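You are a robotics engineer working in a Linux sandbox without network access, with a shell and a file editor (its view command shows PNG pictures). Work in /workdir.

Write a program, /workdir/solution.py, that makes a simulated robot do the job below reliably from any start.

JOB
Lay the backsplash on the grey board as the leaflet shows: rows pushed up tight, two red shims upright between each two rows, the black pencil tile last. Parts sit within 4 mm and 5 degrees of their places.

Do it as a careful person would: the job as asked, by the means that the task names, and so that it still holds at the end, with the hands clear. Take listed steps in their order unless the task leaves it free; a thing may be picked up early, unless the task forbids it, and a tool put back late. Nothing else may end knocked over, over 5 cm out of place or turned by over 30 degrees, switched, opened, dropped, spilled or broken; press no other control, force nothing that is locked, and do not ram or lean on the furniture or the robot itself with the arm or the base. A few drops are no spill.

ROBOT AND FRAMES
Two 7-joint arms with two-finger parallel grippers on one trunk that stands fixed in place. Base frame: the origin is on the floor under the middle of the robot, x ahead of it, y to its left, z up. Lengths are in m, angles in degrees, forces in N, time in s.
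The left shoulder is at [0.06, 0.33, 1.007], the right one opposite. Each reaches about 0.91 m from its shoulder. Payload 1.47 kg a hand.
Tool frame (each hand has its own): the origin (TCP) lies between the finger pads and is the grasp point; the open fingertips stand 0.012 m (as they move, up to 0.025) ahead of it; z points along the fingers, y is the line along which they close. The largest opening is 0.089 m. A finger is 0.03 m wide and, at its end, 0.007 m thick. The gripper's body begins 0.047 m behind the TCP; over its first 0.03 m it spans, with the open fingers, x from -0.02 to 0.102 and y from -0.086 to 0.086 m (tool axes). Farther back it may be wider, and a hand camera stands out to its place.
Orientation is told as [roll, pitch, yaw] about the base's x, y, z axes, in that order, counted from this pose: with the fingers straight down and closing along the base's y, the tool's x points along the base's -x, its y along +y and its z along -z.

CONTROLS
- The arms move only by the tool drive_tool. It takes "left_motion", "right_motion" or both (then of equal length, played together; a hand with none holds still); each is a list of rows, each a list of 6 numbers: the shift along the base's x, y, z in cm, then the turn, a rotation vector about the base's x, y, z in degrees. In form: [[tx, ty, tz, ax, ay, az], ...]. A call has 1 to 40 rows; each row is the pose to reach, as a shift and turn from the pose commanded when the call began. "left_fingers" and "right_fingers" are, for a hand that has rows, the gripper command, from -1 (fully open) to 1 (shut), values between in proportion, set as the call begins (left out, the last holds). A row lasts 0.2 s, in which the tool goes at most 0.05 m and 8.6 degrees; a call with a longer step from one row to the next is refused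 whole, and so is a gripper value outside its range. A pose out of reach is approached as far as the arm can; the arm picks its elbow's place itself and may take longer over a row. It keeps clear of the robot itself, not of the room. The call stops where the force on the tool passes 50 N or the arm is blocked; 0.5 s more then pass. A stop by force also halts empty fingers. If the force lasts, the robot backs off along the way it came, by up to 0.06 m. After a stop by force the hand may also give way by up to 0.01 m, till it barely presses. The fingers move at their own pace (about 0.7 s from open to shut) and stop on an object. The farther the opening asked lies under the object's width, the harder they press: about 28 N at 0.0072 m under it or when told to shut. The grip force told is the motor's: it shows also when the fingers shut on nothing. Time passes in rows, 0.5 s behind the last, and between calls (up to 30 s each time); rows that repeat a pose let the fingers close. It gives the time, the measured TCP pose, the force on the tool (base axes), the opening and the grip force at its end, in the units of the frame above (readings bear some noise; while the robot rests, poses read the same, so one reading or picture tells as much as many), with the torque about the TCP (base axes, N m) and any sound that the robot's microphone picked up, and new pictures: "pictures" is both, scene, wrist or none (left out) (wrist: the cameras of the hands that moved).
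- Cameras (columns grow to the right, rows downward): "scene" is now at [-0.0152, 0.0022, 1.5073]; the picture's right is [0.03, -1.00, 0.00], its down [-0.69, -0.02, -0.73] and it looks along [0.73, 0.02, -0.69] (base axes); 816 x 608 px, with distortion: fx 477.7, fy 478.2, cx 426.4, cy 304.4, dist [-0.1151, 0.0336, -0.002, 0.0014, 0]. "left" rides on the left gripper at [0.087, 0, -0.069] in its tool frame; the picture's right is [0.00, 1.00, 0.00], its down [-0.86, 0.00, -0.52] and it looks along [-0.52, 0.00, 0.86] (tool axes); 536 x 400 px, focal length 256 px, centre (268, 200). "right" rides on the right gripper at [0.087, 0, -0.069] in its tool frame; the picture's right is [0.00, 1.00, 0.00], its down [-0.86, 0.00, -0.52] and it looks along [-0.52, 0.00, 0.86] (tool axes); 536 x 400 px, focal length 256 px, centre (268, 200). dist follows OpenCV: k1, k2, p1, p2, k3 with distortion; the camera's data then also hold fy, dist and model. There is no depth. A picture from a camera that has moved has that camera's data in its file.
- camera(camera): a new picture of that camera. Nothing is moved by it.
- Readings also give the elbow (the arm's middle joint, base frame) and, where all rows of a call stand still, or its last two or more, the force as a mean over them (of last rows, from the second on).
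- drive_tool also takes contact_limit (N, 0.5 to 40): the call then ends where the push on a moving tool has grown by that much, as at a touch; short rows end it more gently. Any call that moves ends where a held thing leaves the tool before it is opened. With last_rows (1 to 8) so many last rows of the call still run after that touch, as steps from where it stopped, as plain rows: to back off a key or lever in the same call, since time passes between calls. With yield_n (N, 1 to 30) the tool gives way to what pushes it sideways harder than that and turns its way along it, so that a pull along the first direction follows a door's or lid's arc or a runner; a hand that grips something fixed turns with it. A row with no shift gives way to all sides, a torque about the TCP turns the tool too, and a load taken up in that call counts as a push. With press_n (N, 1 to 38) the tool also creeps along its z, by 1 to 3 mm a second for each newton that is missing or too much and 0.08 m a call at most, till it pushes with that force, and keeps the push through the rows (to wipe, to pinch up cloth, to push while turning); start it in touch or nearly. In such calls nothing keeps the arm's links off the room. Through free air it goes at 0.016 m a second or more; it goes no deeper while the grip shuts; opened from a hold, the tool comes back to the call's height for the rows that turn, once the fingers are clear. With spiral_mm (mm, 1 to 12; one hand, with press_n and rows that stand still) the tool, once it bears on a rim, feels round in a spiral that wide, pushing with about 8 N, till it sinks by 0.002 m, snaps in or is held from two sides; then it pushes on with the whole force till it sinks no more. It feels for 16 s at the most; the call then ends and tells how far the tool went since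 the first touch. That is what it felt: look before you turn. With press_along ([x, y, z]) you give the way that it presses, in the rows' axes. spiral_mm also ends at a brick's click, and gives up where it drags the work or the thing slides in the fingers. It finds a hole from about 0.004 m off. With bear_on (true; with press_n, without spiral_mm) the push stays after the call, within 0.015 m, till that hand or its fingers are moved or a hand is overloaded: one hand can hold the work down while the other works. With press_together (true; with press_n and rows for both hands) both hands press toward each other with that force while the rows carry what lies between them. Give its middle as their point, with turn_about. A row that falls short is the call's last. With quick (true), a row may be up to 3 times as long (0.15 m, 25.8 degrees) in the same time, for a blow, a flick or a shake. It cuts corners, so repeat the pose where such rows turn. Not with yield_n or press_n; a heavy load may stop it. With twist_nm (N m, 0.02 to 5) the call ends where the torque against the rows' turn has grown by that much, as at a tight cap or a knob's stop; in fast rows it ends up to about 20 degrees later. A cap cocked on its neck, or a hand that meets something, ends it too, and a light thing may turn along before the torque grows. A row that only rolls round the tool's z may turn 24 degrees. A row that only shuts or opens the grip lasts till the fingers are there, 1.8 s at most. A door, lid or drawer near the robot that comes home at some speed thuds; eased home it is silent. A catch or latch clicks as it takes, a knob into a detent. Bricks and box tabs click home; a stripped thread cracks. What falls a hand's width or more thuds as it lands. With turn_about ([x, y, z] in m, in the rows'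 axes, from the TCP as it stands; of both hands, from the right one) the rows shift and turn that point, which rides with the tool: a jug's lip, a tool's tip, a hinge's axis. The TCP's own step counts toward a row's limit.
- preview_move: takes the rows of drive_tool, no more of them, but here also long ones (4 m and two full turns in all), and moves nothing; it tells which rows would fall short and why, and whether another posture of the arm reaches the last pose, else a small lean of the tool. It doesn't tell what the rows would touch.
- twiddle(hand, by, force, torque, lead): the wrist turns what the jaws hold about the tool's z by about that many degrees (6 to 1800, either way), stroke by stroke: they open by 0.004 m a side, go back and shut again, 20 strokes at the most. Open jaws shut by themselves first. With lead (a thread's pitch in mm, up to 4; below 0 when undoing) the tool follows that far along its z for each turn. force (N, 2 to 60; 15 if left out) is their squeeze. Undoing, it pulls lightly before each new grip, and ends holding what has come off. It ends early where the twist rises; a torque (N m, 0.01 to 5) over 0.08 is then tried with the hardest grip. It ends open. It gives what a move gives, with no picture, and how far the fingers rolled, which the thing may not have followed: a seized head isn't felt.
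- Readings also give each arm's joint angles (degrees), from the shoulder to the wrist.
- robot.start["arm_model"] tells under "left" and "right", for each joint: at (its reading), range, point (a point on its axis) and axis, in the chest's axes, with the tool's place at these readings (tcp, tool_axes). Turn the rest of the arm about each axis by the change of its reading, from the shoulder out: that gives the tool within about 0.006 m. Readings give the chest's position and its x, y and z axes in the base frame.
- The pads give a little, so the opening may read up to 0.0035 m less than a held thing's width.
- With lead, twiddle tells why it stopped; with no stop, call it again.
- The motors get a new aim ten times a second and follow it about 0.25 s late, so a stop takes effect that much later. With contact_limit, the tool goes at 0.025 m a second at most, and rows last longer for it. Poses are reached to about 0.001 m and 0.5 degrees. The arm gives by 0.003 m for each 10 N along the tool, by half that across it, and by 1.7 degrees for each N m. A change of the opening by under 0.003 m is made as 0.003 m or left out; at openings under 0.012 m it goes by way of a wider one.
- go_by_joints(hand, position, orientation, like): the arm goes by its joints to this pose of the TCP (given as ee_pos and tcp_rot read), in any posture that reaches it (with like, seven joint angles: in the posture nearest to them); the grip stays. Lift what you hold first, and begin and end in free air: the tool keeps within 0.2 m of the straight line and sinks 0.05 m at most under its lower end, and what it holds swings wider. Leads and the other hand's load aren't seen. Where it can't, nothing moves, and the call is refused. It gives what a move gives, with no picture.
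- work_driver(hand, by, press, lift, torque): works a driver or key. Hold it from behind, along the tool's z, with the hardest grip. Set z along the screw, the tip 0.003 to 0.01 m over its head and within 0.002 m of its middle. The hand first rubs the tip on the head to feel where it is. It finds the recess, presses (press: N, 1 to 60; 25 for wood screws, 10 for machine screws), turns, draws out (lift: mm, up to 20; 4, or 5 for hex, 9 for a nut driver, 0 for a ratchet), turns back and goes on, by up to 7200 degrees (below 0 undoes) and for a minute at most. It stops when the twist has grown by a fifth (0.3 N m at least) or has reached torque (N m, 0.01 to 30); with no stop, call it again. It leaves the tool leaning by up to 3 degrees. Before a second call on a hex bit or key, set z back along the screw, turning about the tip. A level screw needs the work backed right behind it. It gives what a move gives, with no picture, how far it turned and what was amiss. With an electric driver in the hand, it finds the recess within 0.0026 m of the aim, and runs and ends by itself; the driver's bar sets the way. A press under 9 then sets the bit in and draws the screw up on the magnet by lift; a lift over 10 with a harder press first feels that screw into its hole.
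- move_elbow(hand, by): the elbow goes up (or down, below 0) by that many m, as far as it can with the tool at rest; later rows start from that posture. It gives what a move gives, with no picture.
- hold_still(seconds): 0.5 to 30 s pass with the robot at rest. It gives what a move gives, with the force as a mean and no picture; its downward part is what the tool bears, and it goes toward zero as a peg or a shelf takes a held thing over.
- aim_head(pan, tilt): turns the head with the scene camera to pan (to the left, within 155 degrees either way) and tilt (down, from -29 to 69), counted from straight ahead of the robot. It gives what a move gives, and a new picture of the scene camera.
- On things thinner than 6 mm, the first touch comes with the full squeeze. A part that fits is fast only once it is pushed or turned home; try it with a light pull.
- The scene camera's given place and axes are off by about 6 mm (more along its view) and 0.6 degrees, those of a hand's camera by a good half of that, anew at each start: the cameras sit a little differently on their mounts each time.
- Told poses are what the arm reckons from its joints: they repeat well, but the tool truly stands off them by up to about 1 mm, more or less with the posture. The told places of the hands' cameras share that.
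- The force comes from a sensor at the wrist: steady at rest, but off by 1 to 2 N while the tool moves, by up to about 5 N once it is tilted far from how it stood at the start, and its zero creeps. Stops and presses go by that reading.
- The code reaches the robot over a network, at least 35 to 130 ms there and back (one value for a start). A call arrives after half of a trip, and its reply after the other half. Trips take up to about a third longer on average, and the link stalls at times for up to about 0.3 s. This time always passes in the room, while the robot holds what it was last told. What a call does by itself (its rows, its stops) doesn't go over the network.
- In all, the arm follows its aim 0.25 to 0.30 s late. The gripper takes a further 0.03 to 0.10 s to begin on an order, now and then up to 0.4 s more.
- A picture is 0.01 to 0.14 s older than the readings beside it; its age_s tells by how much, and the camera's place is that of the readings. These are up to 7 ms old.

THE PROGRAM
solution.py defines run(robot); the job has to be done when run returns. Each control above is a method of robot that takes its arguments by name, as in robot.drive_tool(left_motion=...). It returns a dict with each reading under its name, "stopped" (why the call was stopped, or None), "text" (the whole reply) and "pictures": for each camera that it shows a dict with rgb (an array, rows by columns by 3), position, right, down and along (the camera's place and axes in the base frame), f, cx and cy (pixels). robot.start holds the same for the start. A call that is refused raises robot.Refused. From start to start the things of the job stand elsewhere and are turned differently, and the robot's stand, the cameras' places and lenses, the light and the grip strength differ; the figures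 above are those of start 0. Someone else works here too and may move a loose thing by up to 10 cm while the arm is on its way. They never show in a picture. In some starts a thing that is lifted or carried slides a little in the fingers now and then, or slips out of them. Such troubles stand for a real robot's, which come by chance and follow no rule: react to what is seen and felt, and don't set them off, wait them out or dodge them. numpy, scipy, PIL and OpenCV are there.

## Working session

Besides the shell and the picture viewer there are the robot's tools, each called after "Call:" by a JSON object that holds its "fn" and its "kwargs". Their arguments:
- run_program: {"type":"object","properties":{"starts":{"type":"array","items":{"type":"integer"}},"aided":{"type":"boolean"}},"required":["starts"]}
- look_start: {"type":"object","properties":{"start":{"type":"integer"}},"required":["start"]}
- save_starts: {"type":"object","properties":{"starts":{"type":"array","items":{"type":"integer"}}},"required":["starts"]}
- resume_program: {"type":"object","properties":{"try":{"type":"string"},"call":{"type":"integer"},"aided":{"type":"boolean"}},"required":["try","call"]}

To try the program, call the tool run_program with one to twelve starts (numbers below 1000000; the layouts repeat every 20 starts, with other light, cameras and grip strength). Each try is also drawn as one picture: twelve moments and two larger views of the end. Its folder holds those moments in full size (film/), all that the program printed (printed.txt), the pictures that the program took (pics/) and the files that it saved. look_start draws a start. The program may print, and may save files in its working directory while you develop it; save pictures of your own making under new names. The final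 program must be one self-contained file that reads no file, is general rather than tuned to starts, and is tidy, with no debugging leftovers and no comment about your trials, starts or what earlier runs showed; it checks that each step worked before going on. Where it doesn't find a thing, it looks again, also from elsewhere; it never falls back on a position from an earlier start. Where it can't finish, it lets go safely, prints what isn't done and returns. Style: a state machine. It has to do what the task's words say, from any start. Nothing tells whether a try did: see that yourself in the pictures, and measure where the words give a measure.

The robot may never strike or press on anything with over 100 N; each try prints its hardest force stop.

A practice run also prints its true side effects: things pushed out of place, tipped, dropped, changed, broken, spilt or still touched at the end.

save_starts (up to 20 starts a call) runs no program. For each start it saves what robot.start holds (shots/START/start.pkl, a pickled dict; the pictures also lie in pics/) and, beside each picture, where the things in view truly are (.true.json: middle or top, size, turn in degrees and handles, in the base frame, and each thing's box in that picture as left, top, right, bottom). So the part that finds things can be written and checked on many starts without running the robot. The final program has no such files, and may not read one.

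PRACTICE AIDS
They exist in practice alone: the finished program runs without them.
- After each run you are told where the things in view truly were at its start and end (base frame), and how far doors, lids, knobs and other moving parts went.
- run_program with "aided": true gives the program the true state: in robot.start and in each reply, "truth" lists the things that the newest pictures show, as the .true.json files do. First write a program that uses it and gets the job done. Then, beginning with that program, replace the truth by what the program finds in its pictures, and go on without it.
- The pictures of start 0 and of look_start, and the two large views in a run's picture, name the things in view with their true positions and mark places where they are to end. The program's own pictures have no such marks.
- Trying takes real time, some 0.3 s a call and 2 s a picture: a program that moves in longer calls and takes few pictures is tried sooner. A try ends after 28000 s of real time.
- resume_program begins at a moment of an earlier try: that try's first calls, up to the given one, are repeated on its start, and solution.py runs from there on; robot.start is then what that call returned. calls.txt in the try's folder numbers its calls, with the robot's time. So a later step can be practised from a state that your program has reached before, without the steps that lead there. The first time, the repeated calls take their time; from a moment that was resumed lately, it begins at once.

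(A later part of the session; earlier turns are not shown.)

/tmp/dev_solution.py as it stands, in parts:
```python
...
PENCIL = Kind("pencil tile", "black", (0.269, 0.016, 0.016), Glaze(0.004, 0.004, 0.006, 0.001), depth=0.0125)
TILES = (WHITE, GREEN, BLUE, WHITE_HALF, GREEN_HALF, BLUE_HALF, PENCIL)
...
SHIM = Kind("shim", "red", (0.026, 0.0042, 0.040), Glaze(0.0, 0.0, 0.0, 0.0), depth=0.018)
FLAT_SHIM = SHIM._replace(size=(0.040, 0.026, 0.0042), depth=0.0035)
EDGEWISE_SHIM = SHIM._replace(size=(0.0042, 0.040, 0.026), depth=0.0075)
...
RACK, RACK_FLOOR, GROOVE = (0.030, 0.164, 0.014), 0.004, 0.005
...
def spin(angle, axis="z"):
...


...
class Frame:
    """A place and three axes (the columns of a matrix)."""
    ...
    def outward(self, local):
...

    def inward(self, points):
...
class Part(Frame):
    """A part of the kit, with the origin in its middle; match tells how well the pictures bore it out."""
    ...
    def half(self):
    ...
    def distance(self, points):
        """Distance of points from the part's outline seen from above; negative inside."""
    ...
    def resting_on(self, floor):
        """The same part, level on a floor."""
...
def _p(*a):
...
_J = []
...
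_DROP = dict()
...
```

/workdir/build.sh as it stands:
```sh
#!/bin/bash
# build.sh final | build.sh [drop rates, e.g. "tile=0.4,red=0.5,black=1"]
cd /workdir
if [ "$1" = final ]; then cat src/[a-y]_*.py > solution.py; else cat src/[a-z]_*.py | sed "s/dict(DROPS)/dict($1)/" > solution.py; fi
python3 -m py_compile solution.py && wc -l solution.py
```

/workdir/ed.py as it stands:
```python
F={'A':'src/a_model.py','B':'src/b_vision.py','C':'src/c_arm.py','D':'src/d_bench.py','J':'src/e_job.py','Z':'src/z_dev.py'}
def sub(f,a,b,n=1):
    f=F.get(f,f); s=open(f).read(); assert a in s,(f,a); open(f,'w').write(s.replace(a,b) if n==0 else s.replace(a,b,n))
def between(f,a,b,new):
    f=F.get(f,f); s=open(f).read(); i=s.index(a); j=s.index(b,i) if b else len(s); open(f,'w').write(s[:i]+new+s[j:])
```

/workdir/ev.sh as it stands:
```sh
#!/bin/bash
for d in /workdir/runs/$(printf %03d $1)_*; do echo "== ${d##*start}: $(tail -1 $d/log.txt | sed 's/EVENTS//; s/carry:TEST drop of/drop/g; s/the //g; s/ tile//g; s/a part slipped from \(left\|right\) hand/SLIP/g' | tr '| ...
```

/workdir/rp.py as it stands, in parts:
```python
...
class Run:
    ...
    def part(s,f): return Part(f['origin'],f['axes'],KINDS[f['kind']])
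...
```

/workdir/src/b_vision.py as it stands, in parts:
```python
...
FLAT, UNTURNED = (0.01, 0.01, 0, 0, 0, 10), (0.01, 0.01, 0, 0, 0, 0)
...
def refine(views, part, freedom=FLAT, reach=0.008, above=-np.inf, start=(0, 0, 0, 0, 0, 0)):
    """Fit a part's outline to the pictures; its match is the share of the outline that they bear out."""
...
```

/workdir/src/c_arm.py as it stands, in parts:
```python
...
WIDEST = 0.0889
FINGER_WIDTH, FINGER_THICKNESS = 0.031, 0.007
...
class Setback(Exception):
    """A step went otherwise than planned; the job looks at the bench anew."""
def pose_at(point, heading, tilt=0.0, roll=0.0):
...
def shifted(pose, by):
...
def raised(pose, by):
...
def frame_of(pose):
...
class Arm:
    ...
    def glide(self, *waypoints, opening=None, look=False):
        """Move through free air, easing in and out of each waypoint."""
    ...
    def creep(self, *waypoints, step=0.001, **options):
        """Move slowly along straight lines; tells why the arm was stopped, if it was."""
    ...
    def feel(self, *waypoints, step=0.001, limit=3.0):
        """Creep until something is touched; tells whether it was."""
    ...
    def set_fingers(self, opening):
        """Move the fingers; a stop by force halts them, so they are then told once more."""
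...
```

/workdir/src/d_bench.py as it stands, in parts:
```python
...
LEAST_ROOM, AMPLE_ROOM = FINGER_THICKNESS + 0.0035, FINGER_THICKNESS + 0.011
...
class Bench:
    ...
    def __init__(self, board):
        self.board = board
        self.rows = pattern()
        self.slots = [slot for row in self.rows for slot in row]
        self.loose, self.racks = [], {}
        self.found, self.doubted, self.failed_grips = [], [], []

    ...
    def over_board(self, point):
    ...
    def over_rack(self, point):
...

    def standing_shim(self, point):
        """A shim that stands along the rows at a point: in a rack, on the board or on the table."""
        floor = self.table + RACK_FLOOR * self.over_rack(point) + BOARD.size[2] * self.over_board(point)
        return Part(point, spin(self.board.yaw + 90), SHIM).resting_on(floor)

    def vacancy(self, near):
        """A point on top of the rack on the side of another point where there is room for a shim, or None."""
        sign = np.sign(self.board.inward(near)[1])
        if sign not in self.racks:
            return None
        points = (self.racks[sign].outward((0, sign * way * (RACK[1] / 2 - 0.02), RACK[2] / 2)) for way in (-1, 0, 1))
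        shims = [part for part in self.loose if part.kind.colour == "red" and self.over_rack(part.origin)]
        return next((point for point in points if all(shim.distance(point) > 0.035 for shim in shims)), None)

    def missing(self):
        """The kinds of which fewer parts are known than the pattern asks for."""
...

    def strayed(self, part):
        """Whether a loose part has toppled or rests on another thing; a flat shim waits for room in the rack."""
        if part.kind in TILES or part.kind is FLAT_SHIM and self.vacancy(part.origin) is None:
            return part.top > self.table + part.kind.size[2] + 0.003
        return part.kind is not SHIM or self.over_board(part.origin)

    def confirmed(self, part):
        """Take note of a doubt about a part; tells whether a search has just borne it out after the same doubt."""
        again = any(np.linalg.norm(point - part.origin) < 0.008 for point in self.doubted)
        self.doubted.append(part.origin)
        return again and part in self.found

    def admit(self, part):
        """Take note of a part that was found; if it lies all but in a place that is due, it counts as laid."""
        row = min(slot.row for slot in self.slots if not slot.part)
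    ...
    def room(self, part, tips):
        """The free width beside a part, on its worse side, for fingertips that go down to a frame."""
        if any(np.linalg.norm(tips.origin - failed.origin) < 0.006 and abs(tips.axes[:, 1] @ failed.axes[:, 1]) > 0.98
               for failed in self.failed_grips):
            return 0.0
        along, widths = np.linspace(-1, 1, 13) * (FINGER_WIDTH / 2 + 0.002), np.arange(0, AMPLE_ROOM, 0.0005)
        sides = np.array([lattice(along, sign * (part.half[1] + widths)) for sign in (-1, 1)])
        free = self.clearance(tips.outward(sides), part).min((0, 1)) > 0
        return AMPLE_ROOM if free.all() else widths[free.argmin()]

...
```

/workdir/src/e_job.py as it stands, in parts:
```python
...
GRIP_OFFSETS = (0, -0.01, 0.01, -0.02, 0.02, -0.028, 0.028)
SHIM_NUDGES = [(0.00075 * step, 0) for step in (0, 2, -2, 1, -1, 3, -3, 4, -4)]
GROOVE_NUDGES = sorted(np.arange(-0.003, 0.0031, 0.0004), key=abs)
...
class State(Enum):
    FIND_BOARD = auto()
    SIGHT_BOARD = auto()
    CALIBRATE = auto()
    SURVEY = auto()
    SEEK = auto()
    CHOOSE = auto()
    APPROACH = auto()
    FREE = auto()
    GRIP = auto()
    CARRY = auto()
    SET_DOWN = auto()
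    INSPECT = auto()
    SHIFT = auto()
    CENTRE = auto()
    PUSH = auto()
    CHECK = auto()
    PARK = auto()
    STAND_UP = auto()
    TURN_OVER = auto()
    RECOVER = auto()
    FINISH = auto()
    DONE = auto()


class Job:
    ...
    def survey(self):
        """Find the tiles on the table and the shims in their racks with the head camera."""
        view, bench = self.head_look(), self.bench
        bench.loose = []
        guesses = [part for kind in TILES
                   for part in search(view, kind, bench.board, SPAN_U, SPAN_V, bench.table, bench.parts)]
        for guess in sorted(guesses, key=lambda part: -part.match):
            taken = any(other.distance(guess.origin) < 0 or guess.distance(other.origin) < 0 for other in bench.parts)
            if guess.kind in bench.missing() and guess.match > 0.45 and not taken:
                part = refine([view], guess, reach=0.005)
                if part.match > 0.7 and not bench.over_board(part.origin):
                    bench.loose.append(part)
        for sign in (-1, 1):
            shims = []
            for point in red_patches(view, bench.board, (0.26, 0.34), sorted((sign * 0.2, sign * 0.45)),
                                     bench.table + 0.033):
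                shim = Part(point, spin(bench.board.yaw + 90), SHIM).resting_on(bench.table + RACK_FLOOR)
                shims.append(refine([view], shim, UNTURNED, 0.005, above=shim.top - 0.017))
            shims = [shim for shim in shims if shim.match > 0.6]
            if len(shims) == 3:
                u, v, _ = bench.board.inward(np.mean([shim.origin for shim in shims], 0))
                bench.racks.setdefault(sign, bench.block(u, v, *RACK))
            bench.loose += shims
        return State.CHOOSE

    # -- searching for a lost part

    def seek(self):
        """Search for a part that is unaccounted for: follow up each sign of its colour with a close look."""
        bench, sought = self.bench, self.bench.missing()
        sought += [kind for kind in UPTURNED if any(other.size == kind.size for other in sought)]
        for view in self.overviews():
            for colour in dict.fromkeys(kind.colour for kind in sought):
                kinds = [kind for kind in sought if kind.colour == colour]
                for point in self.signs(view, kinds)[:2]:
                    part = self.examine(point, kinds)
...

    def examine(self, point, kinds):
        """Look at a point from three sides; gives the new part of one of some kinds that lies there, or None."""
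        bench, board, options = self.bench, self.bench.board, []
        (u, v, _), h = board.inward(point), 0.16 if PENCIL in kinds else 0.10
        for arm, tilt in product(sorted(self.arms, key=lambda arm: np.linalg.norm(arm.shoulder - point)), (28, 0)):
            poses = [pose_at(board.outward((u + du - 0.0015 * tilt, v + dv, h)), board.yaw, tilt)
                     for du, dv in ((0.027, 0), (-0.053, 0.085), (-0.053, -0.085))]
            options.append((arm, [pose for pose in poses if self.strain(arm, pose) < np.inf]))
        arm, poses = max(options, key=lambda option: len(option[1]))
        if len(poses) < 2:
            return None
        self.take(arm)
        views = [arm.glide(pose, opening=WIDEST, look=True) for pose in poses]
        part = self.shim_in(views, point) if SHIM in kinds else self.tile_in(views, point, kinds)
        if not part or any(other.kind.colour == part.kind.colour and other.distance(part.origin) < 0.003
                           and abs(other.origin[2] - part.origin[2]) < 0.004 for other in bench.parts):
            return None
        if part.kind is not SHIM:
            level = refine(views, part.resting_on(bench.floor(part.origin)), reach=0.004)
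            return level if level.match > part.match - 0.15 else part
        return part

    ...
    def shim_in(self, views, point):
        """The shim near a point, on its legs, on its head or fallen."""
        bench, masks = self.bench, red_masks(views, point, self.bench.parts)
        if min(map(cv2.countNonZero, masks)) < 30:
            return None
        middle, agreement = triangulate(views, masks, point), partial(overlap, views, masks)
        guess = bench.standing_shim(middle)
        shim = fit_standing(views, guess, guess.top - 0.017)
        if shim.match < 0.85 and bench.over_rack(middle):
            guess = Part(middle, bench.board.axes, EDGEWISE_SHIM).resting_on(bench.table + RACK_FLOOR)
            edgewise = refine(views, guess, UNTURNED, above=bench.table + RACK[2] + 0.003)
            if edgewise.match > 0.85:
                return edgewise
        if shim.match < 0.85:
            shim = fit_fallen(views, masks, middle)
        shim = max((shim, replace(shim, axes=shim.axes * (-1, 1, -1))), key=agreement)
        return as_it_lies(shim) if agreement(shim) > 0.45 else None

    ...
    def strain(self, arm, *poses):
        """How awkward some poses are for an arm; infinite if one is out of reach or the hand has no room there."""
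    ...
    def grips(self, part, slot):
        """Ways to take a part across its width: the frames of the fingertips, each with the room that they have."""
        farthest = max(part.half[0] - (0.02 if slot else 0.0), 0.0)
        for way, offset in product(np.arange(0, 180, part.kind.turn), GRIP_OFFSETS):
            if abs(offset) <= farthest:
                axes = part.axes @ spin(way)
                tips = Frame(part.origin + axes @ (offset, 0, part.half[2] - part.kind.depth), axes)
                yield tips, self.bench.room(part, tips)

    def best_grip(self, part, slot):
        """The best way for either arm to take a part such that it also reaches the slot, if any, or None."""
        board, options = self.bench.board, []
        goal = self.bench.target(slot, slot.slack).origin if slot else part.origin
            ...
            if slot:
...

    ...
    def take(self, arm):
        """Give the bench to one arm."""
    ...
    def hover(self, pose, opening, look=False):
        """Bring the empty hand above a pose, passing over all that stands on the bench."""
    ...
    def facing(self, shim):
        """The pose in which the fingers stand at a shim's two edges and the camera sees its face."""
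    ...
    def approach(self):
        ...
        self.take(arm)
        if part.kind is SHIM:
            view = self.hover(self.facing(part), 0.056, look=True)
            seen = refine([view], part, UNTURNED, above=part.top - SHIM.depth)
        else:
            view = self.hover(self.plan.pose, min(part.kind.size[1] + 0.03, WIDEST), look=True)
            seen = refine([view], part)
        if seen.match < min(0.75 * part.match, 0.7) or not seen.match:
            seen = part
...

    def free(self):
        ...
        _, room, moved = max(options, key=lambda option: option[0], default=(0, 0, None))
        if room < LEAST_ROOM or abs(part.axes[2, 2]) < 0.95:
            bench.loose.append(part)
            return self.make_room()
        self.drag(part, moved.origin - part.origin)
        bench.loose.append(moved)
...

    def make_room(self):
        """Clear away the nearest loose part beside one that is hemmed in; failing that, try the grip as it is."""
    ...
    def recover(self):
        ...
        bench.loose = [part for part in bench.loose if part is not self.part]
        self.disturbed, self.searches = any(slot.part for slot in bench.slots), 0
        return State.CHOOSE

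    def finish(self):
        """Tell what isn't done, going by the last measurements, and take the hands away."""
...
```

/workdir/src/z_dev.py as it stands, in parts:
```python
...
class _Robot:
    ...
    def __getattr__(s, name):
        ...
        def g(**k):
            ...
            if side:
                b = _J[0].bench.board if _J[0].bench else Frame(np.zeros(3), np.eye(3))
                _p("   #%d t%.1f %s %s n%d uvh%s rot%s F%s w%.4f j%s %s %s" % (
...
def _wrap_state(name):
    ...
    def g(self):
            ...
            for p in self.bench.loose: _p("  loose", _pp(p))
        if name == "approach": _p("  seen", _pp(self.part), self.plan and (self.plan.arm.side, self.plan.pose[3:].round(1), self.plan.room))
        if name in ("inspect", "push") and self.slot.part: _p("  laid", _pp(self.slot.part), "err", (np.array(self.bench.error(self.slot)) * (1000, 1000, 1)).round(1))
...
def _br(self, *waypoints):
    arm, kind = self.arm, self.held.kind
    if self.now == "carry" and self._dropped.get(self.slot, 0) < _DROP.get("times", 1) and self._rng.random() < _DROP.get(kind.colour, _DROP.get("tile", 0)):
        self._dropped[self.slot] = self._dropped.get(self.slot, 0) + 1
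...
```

```bash
cd /workdir && cp -r src old/src_036 && cat > /tmp/e5.py <<'EOF'
from ed import *
# bench
sub('D','self.found, self.doubted, self.failed_grips = [], [], []','self.found, self.doubted, self.failed_grips, self.drawn_from = [], [], [], []')
sub('D','''    def standing_shim(self, point):''','''    def in_groove(self, part):
        return part.kind in (SHIM, EDGEWISE_SHIM) and self.over_rack(part.origin)

    def rack_beside(self, point):
        """The rack on the same side of the board as a point, or None."""
        return self.racks.get(np.sign(self.board.inward(point)[1]))

    def standing_shim(self, point):''')
between('D','    def vacancy(','        shims = [part for part in self.loose if part.kind.colour == "red" and self.over_rack','''    def vacancy(self, near):
        """A point on top of the rack on the side of another point where there is room for a shim, or None."""
        rack, sign = self.rack_beside(near), np.sign(self.board.inward(near)[1])
        if not rack:
            return None
        points = (rack.outward((0, sign * way * (RACK[1] / 2 - 0.02), RACK[2] / 2)) for way in (-1, 0, 1))
''')
between('D','    def strayed(','    def confirmed(','''    def strayed(self, part):
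        """Whether a loose part has toppled or rests on another thing; a shim may first wait for room in the rack."""
        if part.kind in TILES or part.kind is FLAT_SHIM and self.vacancy(part.origin) is None:
            return part.top > self.table + part.kind.size[2] + 0.003
        if part.kind is EDGEWISE_SHIM:
            return all(other.distance(part.origin) > 0.045 for other in self.loose if other.kind is SHIM)
        return part.kind is not SHIM or self.over_board(part.origin)

    def stuck(self, part):
        """Whether a part cannot be drawn along: it is in a groove, lies tilted, or has stayed put at an earlier try."""
        stayed = any(np.linalg.norm(point - part.origin) < 0.005 for point in self.drawn_from)
        return stayed or self.in_groove(part) or abs(part.axes[2, 2]) < 0.95

''')
sub('D','''            return 0.0
        along, widths =''','''            return 0.0
        if part.kind is SHIM and self.in_groove(part):
            gaps = [other.distance(tips.origin) for other in self.loose if other is not part and self.in_groove(other)]
            return AMPLE_ROOM if min(gaps, default=1.0) > FINGER_WIDTH / 2 + 0.002 else 0.0
        along, widths =''')
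# job
sub('J','SHIM_NUDGES =','SHIM_GRIP_OFFSETS = (0, -0.006, 0.006)\nSHIM_NUDGES =')
sub('J','    SEEK = auto()\n','    READ_RACK = auto()\n    SEEK = auto()\n')
sub('J','''                shims.append(refine([view], shim, UNTURNED, 0.005, above=shim.top - 0.017))
''','''                shims.append(self.fit_upper_edges([view], shim, 0.005))
''')
sub('J','''    # -- searching for a lost part

''','''    def fit_upper_edges(self, views, shim, reach):
        """Fit a shim that stands along the rows by as much of it as rises well above a rack."""
        return refine(views, shim, UNTURNED, reach, max(shim.top - SHIM.depth, self.bench.table + RACK[2] + 0.003))

    # -- searching for a lost part

    def read_rack(self):
        """Find the shims in a rack anew, for one that falls there may knock the others along the groove."""
        bench, rack = self.bench, self.bench.rack_beside(self.part.origin)
        views, fits = self.look_around(rack.origin, 0.10), []
        for (kind, turn), v in product(((SHIM, 90), (EDGEWISE_SHIM, 0)), np.arange(-0.072, 0.073, 0.006)):
            guess = Part(rack.outward((0, v, 0)), spin(rack.yaw + turn), kind).resting_on(bench.table + RACK_FLOOR)
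            fits.append(self.fit_upper_edges(views, guess, 0.005) if views else replace(guess, match=0.0))
        bench.loose = [part for part in bench.loose if not bench.in_groove(part) or rack.distance(part.origin) > 0]
        for shim in sorted(fits, key=lambda shim: -shim.match):
            apart = all(other.distance(shim.origin) > shim.half[:2].max() - 0.004
                        for other in bench.loose if bench.in_groove(other))
            if shim.match > (0.62 if shim.kind is SHIM else 0.72) and apart and SHIM in bench.missing():
                bench.admit(shim)
        return State.CHOOSE

''')
between('J','    def examine(self','        part = self.shim_in(views, point) if','''    def look_around(self, point, h):
        """Views of a point from up to three sides, at a height above the board; none if fewer than two are in reach."""
        board, options = self.bench.board, []
        u, v, _ = board.inward(point)
        for arm, tilt in product(sorted(self.arms, key=lambda arm: np.linalg.norm(arm.shoulder - point)), (28, 0)):
            poses = [pose_at(board.outward((u + du - 0.0015 * tilt, v + dv, h)), board.yaw, tilt)
                     for du, dv in ((0.027, 0), (-0.053, 0.085), (-0.053, -0.085))]
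            options.append((arm, [pose for pose in poses if self.strain(arm, pose) < np.inf]))
        arm, poses = max(options, key=lambda option: len(option[1]))
        if len(poses) < 2:
            return []
        self.take(arm)
        return [arm.glide(pose, opening=WIDEST, look=True) for pose in poses]

    def examine(self, point, kinds):
        """Look closely at a point; gives the new part of one of some kinds that lies there, or None."""
        bench, views = self.bench, self.look_around(point, 0.16 if PENCIL in kinds else 0.10)
        if not views:
            return None
''')
between('J','        if shim.match < 0.85 and bench.over_rack(middle):','        if shim.match < 0.85:\n','')
between('J','        farthest = max(part.half[0]','    def best_grip(','''        farthest = max(part.half[0] - (0.02 if slot else 0.0), 0.0)
        offsets = SHIM_GRIP_OFFSETS if part.kind is SHIM else [way for way in GRIP_OFFSETS if abs(way) <= farthest]
        for turn, offset in product(np.arange(0, 180, part.kind.turn), offsets):
            axes = part.axes @ spin(turn)
            tips = Frame(part.origin + axes @ (offset, 0, part.half[2] - part.kind.depth), axes)
            yield tips, self.bench.room(part, tips)

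''')
between('J','''        if part.kind is SHIM:
            view = self.hover(self.facing(part)''','        if seen.match < min(','''        if part.kind is SHIM:
            view = self.hover(self.facing(part), 0.056, look=True)
        else:
            view = self.hover(self.plan.pose, min(part.kind.size[1] + 0.03, WIDEST), look=True)
        seen = self.fit_upper_edges([view], part, 0.008) if part.kind in (SHIM, EDGEWISE_SHIM) else refine([view], part)
''')
sub('J','''        if room < LEAST_ROOM or abs(part.axes[2, 2]) < 0.95:
            bench.loose.append(part)
            return self.make_room()
''','''        if room < LEAST_ROOM or bench.stuck(part):
            bench.loose.append(part)
            return self.make_room()
        bench.drawn_from.append(part.origin)
''')
sub('J','''        self.disturbed, self.searches = any(slot.part for slot in bench.slots), 0
        return State.CHOOSE
''','''        self.disturbed, self.searches = any(slot.part for slot in bench.slots), 0
        was_shim = self.part and self.part.kind.colour == "red" and bench.rack_beside(self.part.origin)
        return State.READ_RACK if was_shim else State.CHOOSE
''')
# test hooks
sub('Z','''    if self.now == "carry" and self._dropped''','''    if self.now == "carry" and kind is SHIM and self.bench.over_rack(arm.pose[:3]) and not self._dropped.get(self.slot) and self._rng.random() < _DROP.get("rack", 0):
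        self._dropped[self.slot] = 1; b = self.bench; rack = b.rack_beside(arm.pose[:3])
        here = rack.inward(arm.pose[:3])[1]; vs = [rack.inward(p.origin)[1] - here for p in b.loose if b.in_groove(p) and rack.distance(p.origin) < 0]
        d = min(vs, key=abs) if vs else -np.sign(here) * 0.07; way = b.board.axes[:, 1] * np.sign(d); mode = self._rng.choice(["tip", "shove", "both"])
        length = abs(d) - 0.028 + self._rng.uniform(0, 0.045) * (mode != "tip")
        length = min(length, 0.066 - here * np.sign(d) - 0.028 * sum(np.sign(v) == np.sign(d) for v in vs))
        p0 = raised(arm.pose, 0.001); arm.creep(p0, shifted(p0, way * max(length, 0.001)), step=0.004)
        if mode != "shove":
            back = self._rng.uniform(0.022, 0.04); up = raised(arm.pose, 0.03)
            p1 = shifted(raised(arm.pose, 0.004), -way * back) + (0, 0, 0, 0, 0, 0); p1[4] = 42
            centre = shifted(raised(arm.pose, 0.007), -way * back)[:3] + frame_of(arm.pose).axes @ self.held.origin
            p1 = shifted(p1, centre - frame_of(p1).outward(self.held.origin))
            arm.glide(up, raised(p1, 0.03)); arm.feel(p1, step=0.002)
        arm.set_fingers(0.026); arm.glide(raised(arm.pose, 0.04))
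        raise Setback("TEST rack " + mode)
    if self.now == "carry" and self._dropped''')
sub('Z','''        if name == "approach":''','''        if name == "read_rack":
            rk = self.bench.rack_beside(self.part.origin); self._near = None
            _p("  RACK", " ; ".join(("edge " if p.kind is EDGEWISE_SHIM else "") + "%.0f m%.2f" % (self.bench.board.inward(p.origin)[1] * 1000, p.match) for p in self.bench.loose if self.bench.in_groove(p) and rk.distance(p.origin) < 0),
               "| TRUE", " ; ".join("%s t%.0f" % ((self.bench.board.inward(t["centre"]) * 1000).round(), t["tilt"]) for t in self.robot.truth if "shim" in t["name"] and rk.distance(np.array(t["centre"])) < 0.05))
        if name == "approach":''')
sub('Z','''if _J[0].bench else Frame''','''if _J[0].bench else Frame''')
EOF
PYTHONPATH=. python3 /tmp/e5.py && ./build.sh "rack=0.7" && awk 'length>120{print FILENAME": "FNR": "length}' src/[a-e]_*.py
```

```text
1925 solution.py
```

Call:
{"fn": "run_program", "kwargs": {"starts": [60,61,62,73], "aided": true}}

```text
start 60: the program ran to its end; ended at 1514 s after 576 calls; force stops 0; side effects: none; picture: runs/037_start60/film.png
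truly, at the start (base frame, m): white tile middle [0.477, 0.164, 0.745], turned -4.0 degrees; green tile middle [0.502, -0.344, 0.745], turned -3.0 degrees; blue half tile middle [0.616, -0.365, 0.745], turned -2.0 degrees; green half tile middle [0.595, 0.346, 0.745], turned -178.0 degrees; white tile middle [0.662, 0.254, 0.745], turned 9.0 degrees; white tile middle [0.476, 0.384, 0.745], turned 13.0 degrees; tile shim middle [0.765, -0.268, 0.764], turned -90.0 degrees; blue tile middle [0.629, -0.457, 0.745], turned 1.0 degrees; white tile middle [0.472, 0.301, 0.745], turned 7.0 degrees; green half tile middle [0.7, -0.303, 0.745], turned -120.0 degrees; tile shim middle [0.765, 0.25, 0.764], turned -90.0 degrees; tile shim middle [0.765, -0.33, 0.764], turned -90.0 degrees; white half tile middle [0.671, 0.342, 0.745], turned -2.0 degrees; blue tile middle [0.491, -0.453, 0.745], turned 10.0 degrees; white tile middle [0.632, 0.142, 0.745], turned 3.0 degrees; tile shim middle [0.765, 0.188, 0.764], turned -90.0 degrees
truly, at the end (base frame, m): white tile middle [0.495, 0.041, 0.756], turned -90.0 degrees; green tile middle [0.495, -0.068, 0.756], turned 90.0 degrees; blue half tile middle [0.495, -0.15, 0.756], turned 90.0 degrees; green half tile middle [0.549, 0.07, 0.756], turned 90.0 degrees; white tile middle [0.549, -0.123, 0.756], turned -90.0 degrees; white tile middle [0.604, -0.069, 0.756], turned -90.0 degrees; tile shim middle [0.522, 0.069, 0.771], turned -90.0 degrees; tile shim middle [0.576, -0.151, 0.771], turned 90.0 degrees; blue tile middle [0.603, 0.043, 0.756], turned 90.0 degrees; white tile middle [0.55, -0.014, 0.756], turned -90.0 degrees; green half tile middle [0.603, -0.15, 0.756], turned 0.0 degrees; tile shim middle [0.576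, 0.07, 0.771], turned 90.0 degrees; tile shim middle [0.522, -0.15, 0.771], turned -90.0 degrees; white half tile middle [0.658, 0.07, 0.756], turned -90.0 degrees; blue tile middle [0.657, -0.012, 0.756], turned 90.0 degrees; white tile middle [0.658, -0.123, 0.756], turned -90.0 degrees
The backsplash is laid.
calls 576 t 1513.9 setbacks 5

start 61: the program ran to its end; ended at 1644 s after 624 calls; force stops 1, the hardest at 50 N; side effects: none; picture: runs/037_start61/film.png
truly, at the start (base frame, m): white tile middle [0.34, 0.329, 0.745], turned -8.0 degrees; green tile middle [0.321, -0.181, 0.745], turned 0.0 degrees; blue half tile middle [0.417, -0.204, 0.745], turned -88.0 degrees; green half tile middle [0.46, 0.49, 0.745], turned -2.0 degrees; white tile middle [0.483, 0.413, 0.745], turned -2.0 degrees; white tile middle [0.36, 0.538, 0.745], turned 19.0 degrees; tile shim middle [0.615, 0.462, 0.764], turned -90.0 degrees; tile shim middle [0.615, -0.118, 0.764], turned -90.0 degrees; blue tile middle [0.516, -0.289, 0.745], turned 11.0 degrees; white tile middle [0.323, 0.41, 0.745], turned 6.0 degrees; green half tile middle [0.512, -0.203, 0.745], turned 159.0 degrees; tile shim middle [0.615, 0.4, 0.764], turned -90.0 degrees; tile shim middle [0.615, -0.18, 0.764], turned -90.0 degrees; white half tile middle [0.546, 0.509, 0.745], turned 4.0 degrees; blue tile middle [0.332, -0.292, 0.745], turned 11.0 degrees; white tile middle [0.496, 0.321, 0.745], turned 14.0 degrees
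truly, at the end (base frame, m): white tile middle [0.345, 0.193, 0.756], turned -90.0 degrees; green tile middle [0.345, 0.082, 0.756], turned 90.0 degrees; blue half tile middle [0.345, 0.0, 0.756], turned 0.0 degrees; green half tile middle [0.399, 0.22, 0.756], turned -90.0 degrees; white tile middle [0.4, 0.137, 0.756], turned -90.0 degrees; white tile middle [0.36, 0.538, 0.745], turned 19.0 degrees; tile shim middle [0.615, 0.462, 0.764], turned -90.0 degrees; tile shim middle [0.372, 0.001, 0.771], turned -90.0 degrees; blue tile middle [0.454, 0.192, 0.756], turned 90.0 degrees; white tile middle [0.462, 0.083, 0.756], turned -90.0 degrees; green half tile middle [0.458, 0.0, 0.756], turned -89.0 degrees; tile shim middle [0.426, 0.219, 0.771], turned -90.0 degrees; tile shim middle [0.648, -0.18, 0.742], turned -180.0 degrees; white half tile middle [0.546, 0.509, 0.745], turned 4.0 degrees; blue tile middle [0.332, -0.292, 0.745], turned 11.0 degrees; white tile middle [0.399, 0.028, 0.756], turned -90.0 degrees
Not done: the shim of row 3 at -110 mm is missing; the white half tile of row 4 at +110 mm is missing; the blue tile of row 4 at +28 mm is missing; the white tile of row 4 at -82 mm is missing; the shim of row 4 at +110 mm is missing; the shim of row 4 at -110 mm is missing; the pencil tile of row 5 at +0 mm is missing; the white tile of row 3 at -28 mm is off its place; the green half tile of row 3 at -110 mm is off its place; the shim of row 3 at +110 mm is off its place.
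calls 624 t 1644.2 setbacks 31

start 62: the program ran to its end; ended at 1722 s after 695 calls; force stops 0; side effects: none; picture: runs/037_start62/film.png
truly, at the start (base frame, m): white tile middle [0.361, 0.232, 0.745], turned 10.0 degrees; green tile middle [0.35, -0.29, 0.745], turned -2.0 degrees; blue half tile middle [0.47, -0.304, 0.745], turned -7.0 degrees; green half tile middle [0.468, 0.391, 0.745], turned -16.0 degrees; white tile middle [0.509, 0.312, 0.745], turned 4.0 degrees; white tile middle [0.349, 0.418, 0.745], turned 14.0 degrees; tile shim middle [0.615, 0.362, 0.764], turned -90.0 degrees; tile shim middle [0.615, -0.218, 0.764], turned -90.0 degrees; blue tile middle [0.514, -0.406, 0.745], turned -14.0 degrees; white tile middle [0.37, 0.313, 0.745], turned -8.0 degrees; green half tile middle [0.55, -0.31, 0.745], turned 12.0 degrees; tile shim middle [0.615, 0.3, 0.764], turned -90.0 degrees; tile shim middle [0.615, -0.28, 0.764], turned -90.0 degrees; white half tile middle [0.555, 0.384, 0.745], turned -8.0 degrees; blue tile middle [0.379, -0.408, 0.745], turned -32.0 degrees; white tile middle [0.533, 0.198, 0.745], turned 0.0 degrees
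truly, at the end (base frame, m): white tile middle [0.345, 0.091, 0.756], turned -90.0 degrees; green tile middle [0.345, -0.018, 0.756], turned 90.0 degrees; blue half tile middle [0.345, -0.1, 0.756], turned 0.0 degrees; green half tile middle [0.399, 0.12, 0.756], turned -90.0 degrees; white tile middle [0.399, -0.073, 0.756], turned -90.0 degrees; white tile middle [0.453, -0.018, 0.756], turned -91.0 degrees; tile shim middle [0.372, 0.12, 0.771], turned -90.0 degrees; tile shim middle [0.372, -0.1, 0.771], turned -90.0 degrees; blue tile middle [0.453, 0.093, 0.756], turned 90.0 degrees; white tile middle [0.399, 0.038, 0.756], turned -90.0 degrees; green half tile middle [0.453, -0.101, 0.756], turned 90.0 degrees; tile shim middle [0.437, 0.23, 0.742], turned -180.0 degrees; tile shim middle [0.426, -0.1, 0.771], turned -90.0 degrees; white half tile middle [0.511, 0.119, 0.756], turned -90.0 degrees; blue tile middle [0.516, 0.038, 0.756], turned 90.0 degrees; white tile middle [0.511, -0.073, 0.756], turned -90.0 degrees
No shim is in sight and in reach.
Not done: the shim of row 4 at +110 mm is missing; the shim of row 4 at -110 mm is missing; the pencil tile of row 5 at +0 mm is missing; the white half tile of row 4 at +110 mm is off its place; the blue tile of row 4 at +28 mm is off its place; the white tile of row 4 at -82 mm is off its place.
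calls 695 t 1722.1 setbacks 8

start 73: the program ran to its end; ended at 1845 s after 723 calls; force stops 0; side effects: none; picture: runs/037_start73/film.png
truly, at the start (base frame, m): white tile middle [0.433, 0.223, 0.745], turned -5.0 degrees; green tile middle [0.42, -0.291, 0.745], turned 1.0 degrees; blue half tile middle [0.525, -0.291, 0.745], turned 0.0 degrees; green half tile middle [0.564, 0.417, 0.745], turned -1.0 degrees; white tile middle [0.588, 0.31, 0.745], turned -2.0 degrees; white tile middle [0.441, 0.426, 0.745], turned 8.0 degrees; tile shim middle [0.715, 0.362, 0.764], turned -90.0 degrees; tile shim middle [0.715, -0.218, 0.764], turned -90.0 degrees; blue tile middle [0.602, -0.374, 0.745], turned 2.0 degrees; white tile middle [0.431, 0.322, 0.745], turned -33.0 degrees; green half tile middle [0.644, -0.297, 0.745], turned -4.0 degrees; tile shim middle [0.715, 0.3, 0.764], turned -90.0 degrees; tile shim middle [0.715, -0.28, 0.764], turned -90.0 degrees; white half tile middle [0.654, 0.419, 0.745], turned 26.0 degrees; blue tile middle [0.475, -0.378, 0.745], turned -27.0 degrees; white tile middle [0.57, 0.215, 0.745], turned -5.0 degrees
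truly, at the end (base frame, m): white tile middle [0.445, 0.093, 0.756], turned -90.0 degrees; green tile middle [0.445, -0.019, 0.756], turned 90.0 degrees; blue half tile middle [0.445, -0.101, 0.756], turned 90.0 degrees; green half tile middle [0.499, 0.119, 0.756], turned -90.0 degrees; white tile middle [0.5, 0.036, 0.756], turned -89.0 degrees; white tile middle [0.608, -0.072, 0.756], turned -90.0 degrees; tile shim middle [0.526, 0.12, 0.771], turned -90.0 degrees; tile shim middle [0.526, -0.1, 0.771], turned 90.0 degrees; blue tile middle [0.553, 0.092, 0.756], turned 90.0 degrees; white tile middle [0.555, -0.018, 0.756], turned -90.0 degrees; green half tile middle [0.553, -0.101, 0.756], turned 90.0 degrees; tile shim middle [0.472, 0.12, 0.771], turned -90.0 degrees; tile shim middle [0.472, -0.1, 0.771], turned -90.0 degrees; white half tile middle [0.608, 0.12, 0.756], turned -90.0 degrees; blue tile middle [0.607, 0.037, 0.756], turned 90.0 degrees; white tile middle [0.499, -0.073, 0.756], turned -90.0 degrees
The backsplash is laid.
calls 723 t 1845.4 setbacks 9
```

```bash
cd /workdir && ./ev.sh 37 | head -150; wc -l src/*.py
```

```text
== 60:  96:SHIFT|203:SHIFT|234:carry:right arm fell short of its aim|239:PARK|240:approach:shim is not where it was|258:PARK|274:STAND_UP|307:carry:TEST rack tip|320:PARK|336:PARK|350:STAND_UP|399:SHIFT|406:FREE|469:carry:right arm fell short of its aim|(morePARK )| 475:approach:shim is not where it was|510:STAND_UP|545:SHIFT|
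== 61:  118:SHIFT|216:SHIFT|254:carry:TEST rack tip|269:grip:fingers missed shim|271:recover:SLIP|281:free:a place is out of reach|292:FREE|294:grip:fingers met something beside shim|304:FREE|306:grip:fingers met something beside shim|317:FREE|319:grip:fingers met something beside shim|329:FREE|331:grip:fingers met something beside shim|(moreFREE )| (moregrip:fingers met something beside shim )| 619:grip:fingers met something beside shim|
== 62:  22:grip:fingers met something beside blue half|101:SHIFT|107:carry:SLIP|176:carry:TEST rack tip|187:carry:SLIP|206:PARK|223:STAND_UP|283:SHIFT|315:carry:TEST rack shove|348:carry:TEST rack both|361:PARK|371:PARK|392:SEEK|414:SEEK|436:SEEK|447:carry:SLIP|457:park:SLIP|473:PARK|(morePARK )| 519:STAND_UP|555:SEEK|(moreSEEK )| 649:FREE|682:SHIFT|
== 73:  54:carry:SLIP|70:SHIFT|96:set_down:SLIP|113:SHIFT|143:SHIFT|164:carry:TEST rack tip|185:carry:TEST rack tip|216:PARK|232:PARK|254:STAND_UP|285:PARK|301:PARK|316:STAND_UP|352:SHIFT|374:carry:SLIP|(moreSHIFT )| 409:carry:TEST rack both|431:grip:fingers missed shim|(morePARK )| 490:STAND_UP|509:carry:TEST rack shove|604:carry:TEST rack tip|647:STAND_UP|
   149 src/a_model.py
   285 src/b_vision.py
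   227 src/c_arm.py
   269 src/d_bench.py
   845 src/e_job.py
   150 src/z_dev.py
  1925 total
```

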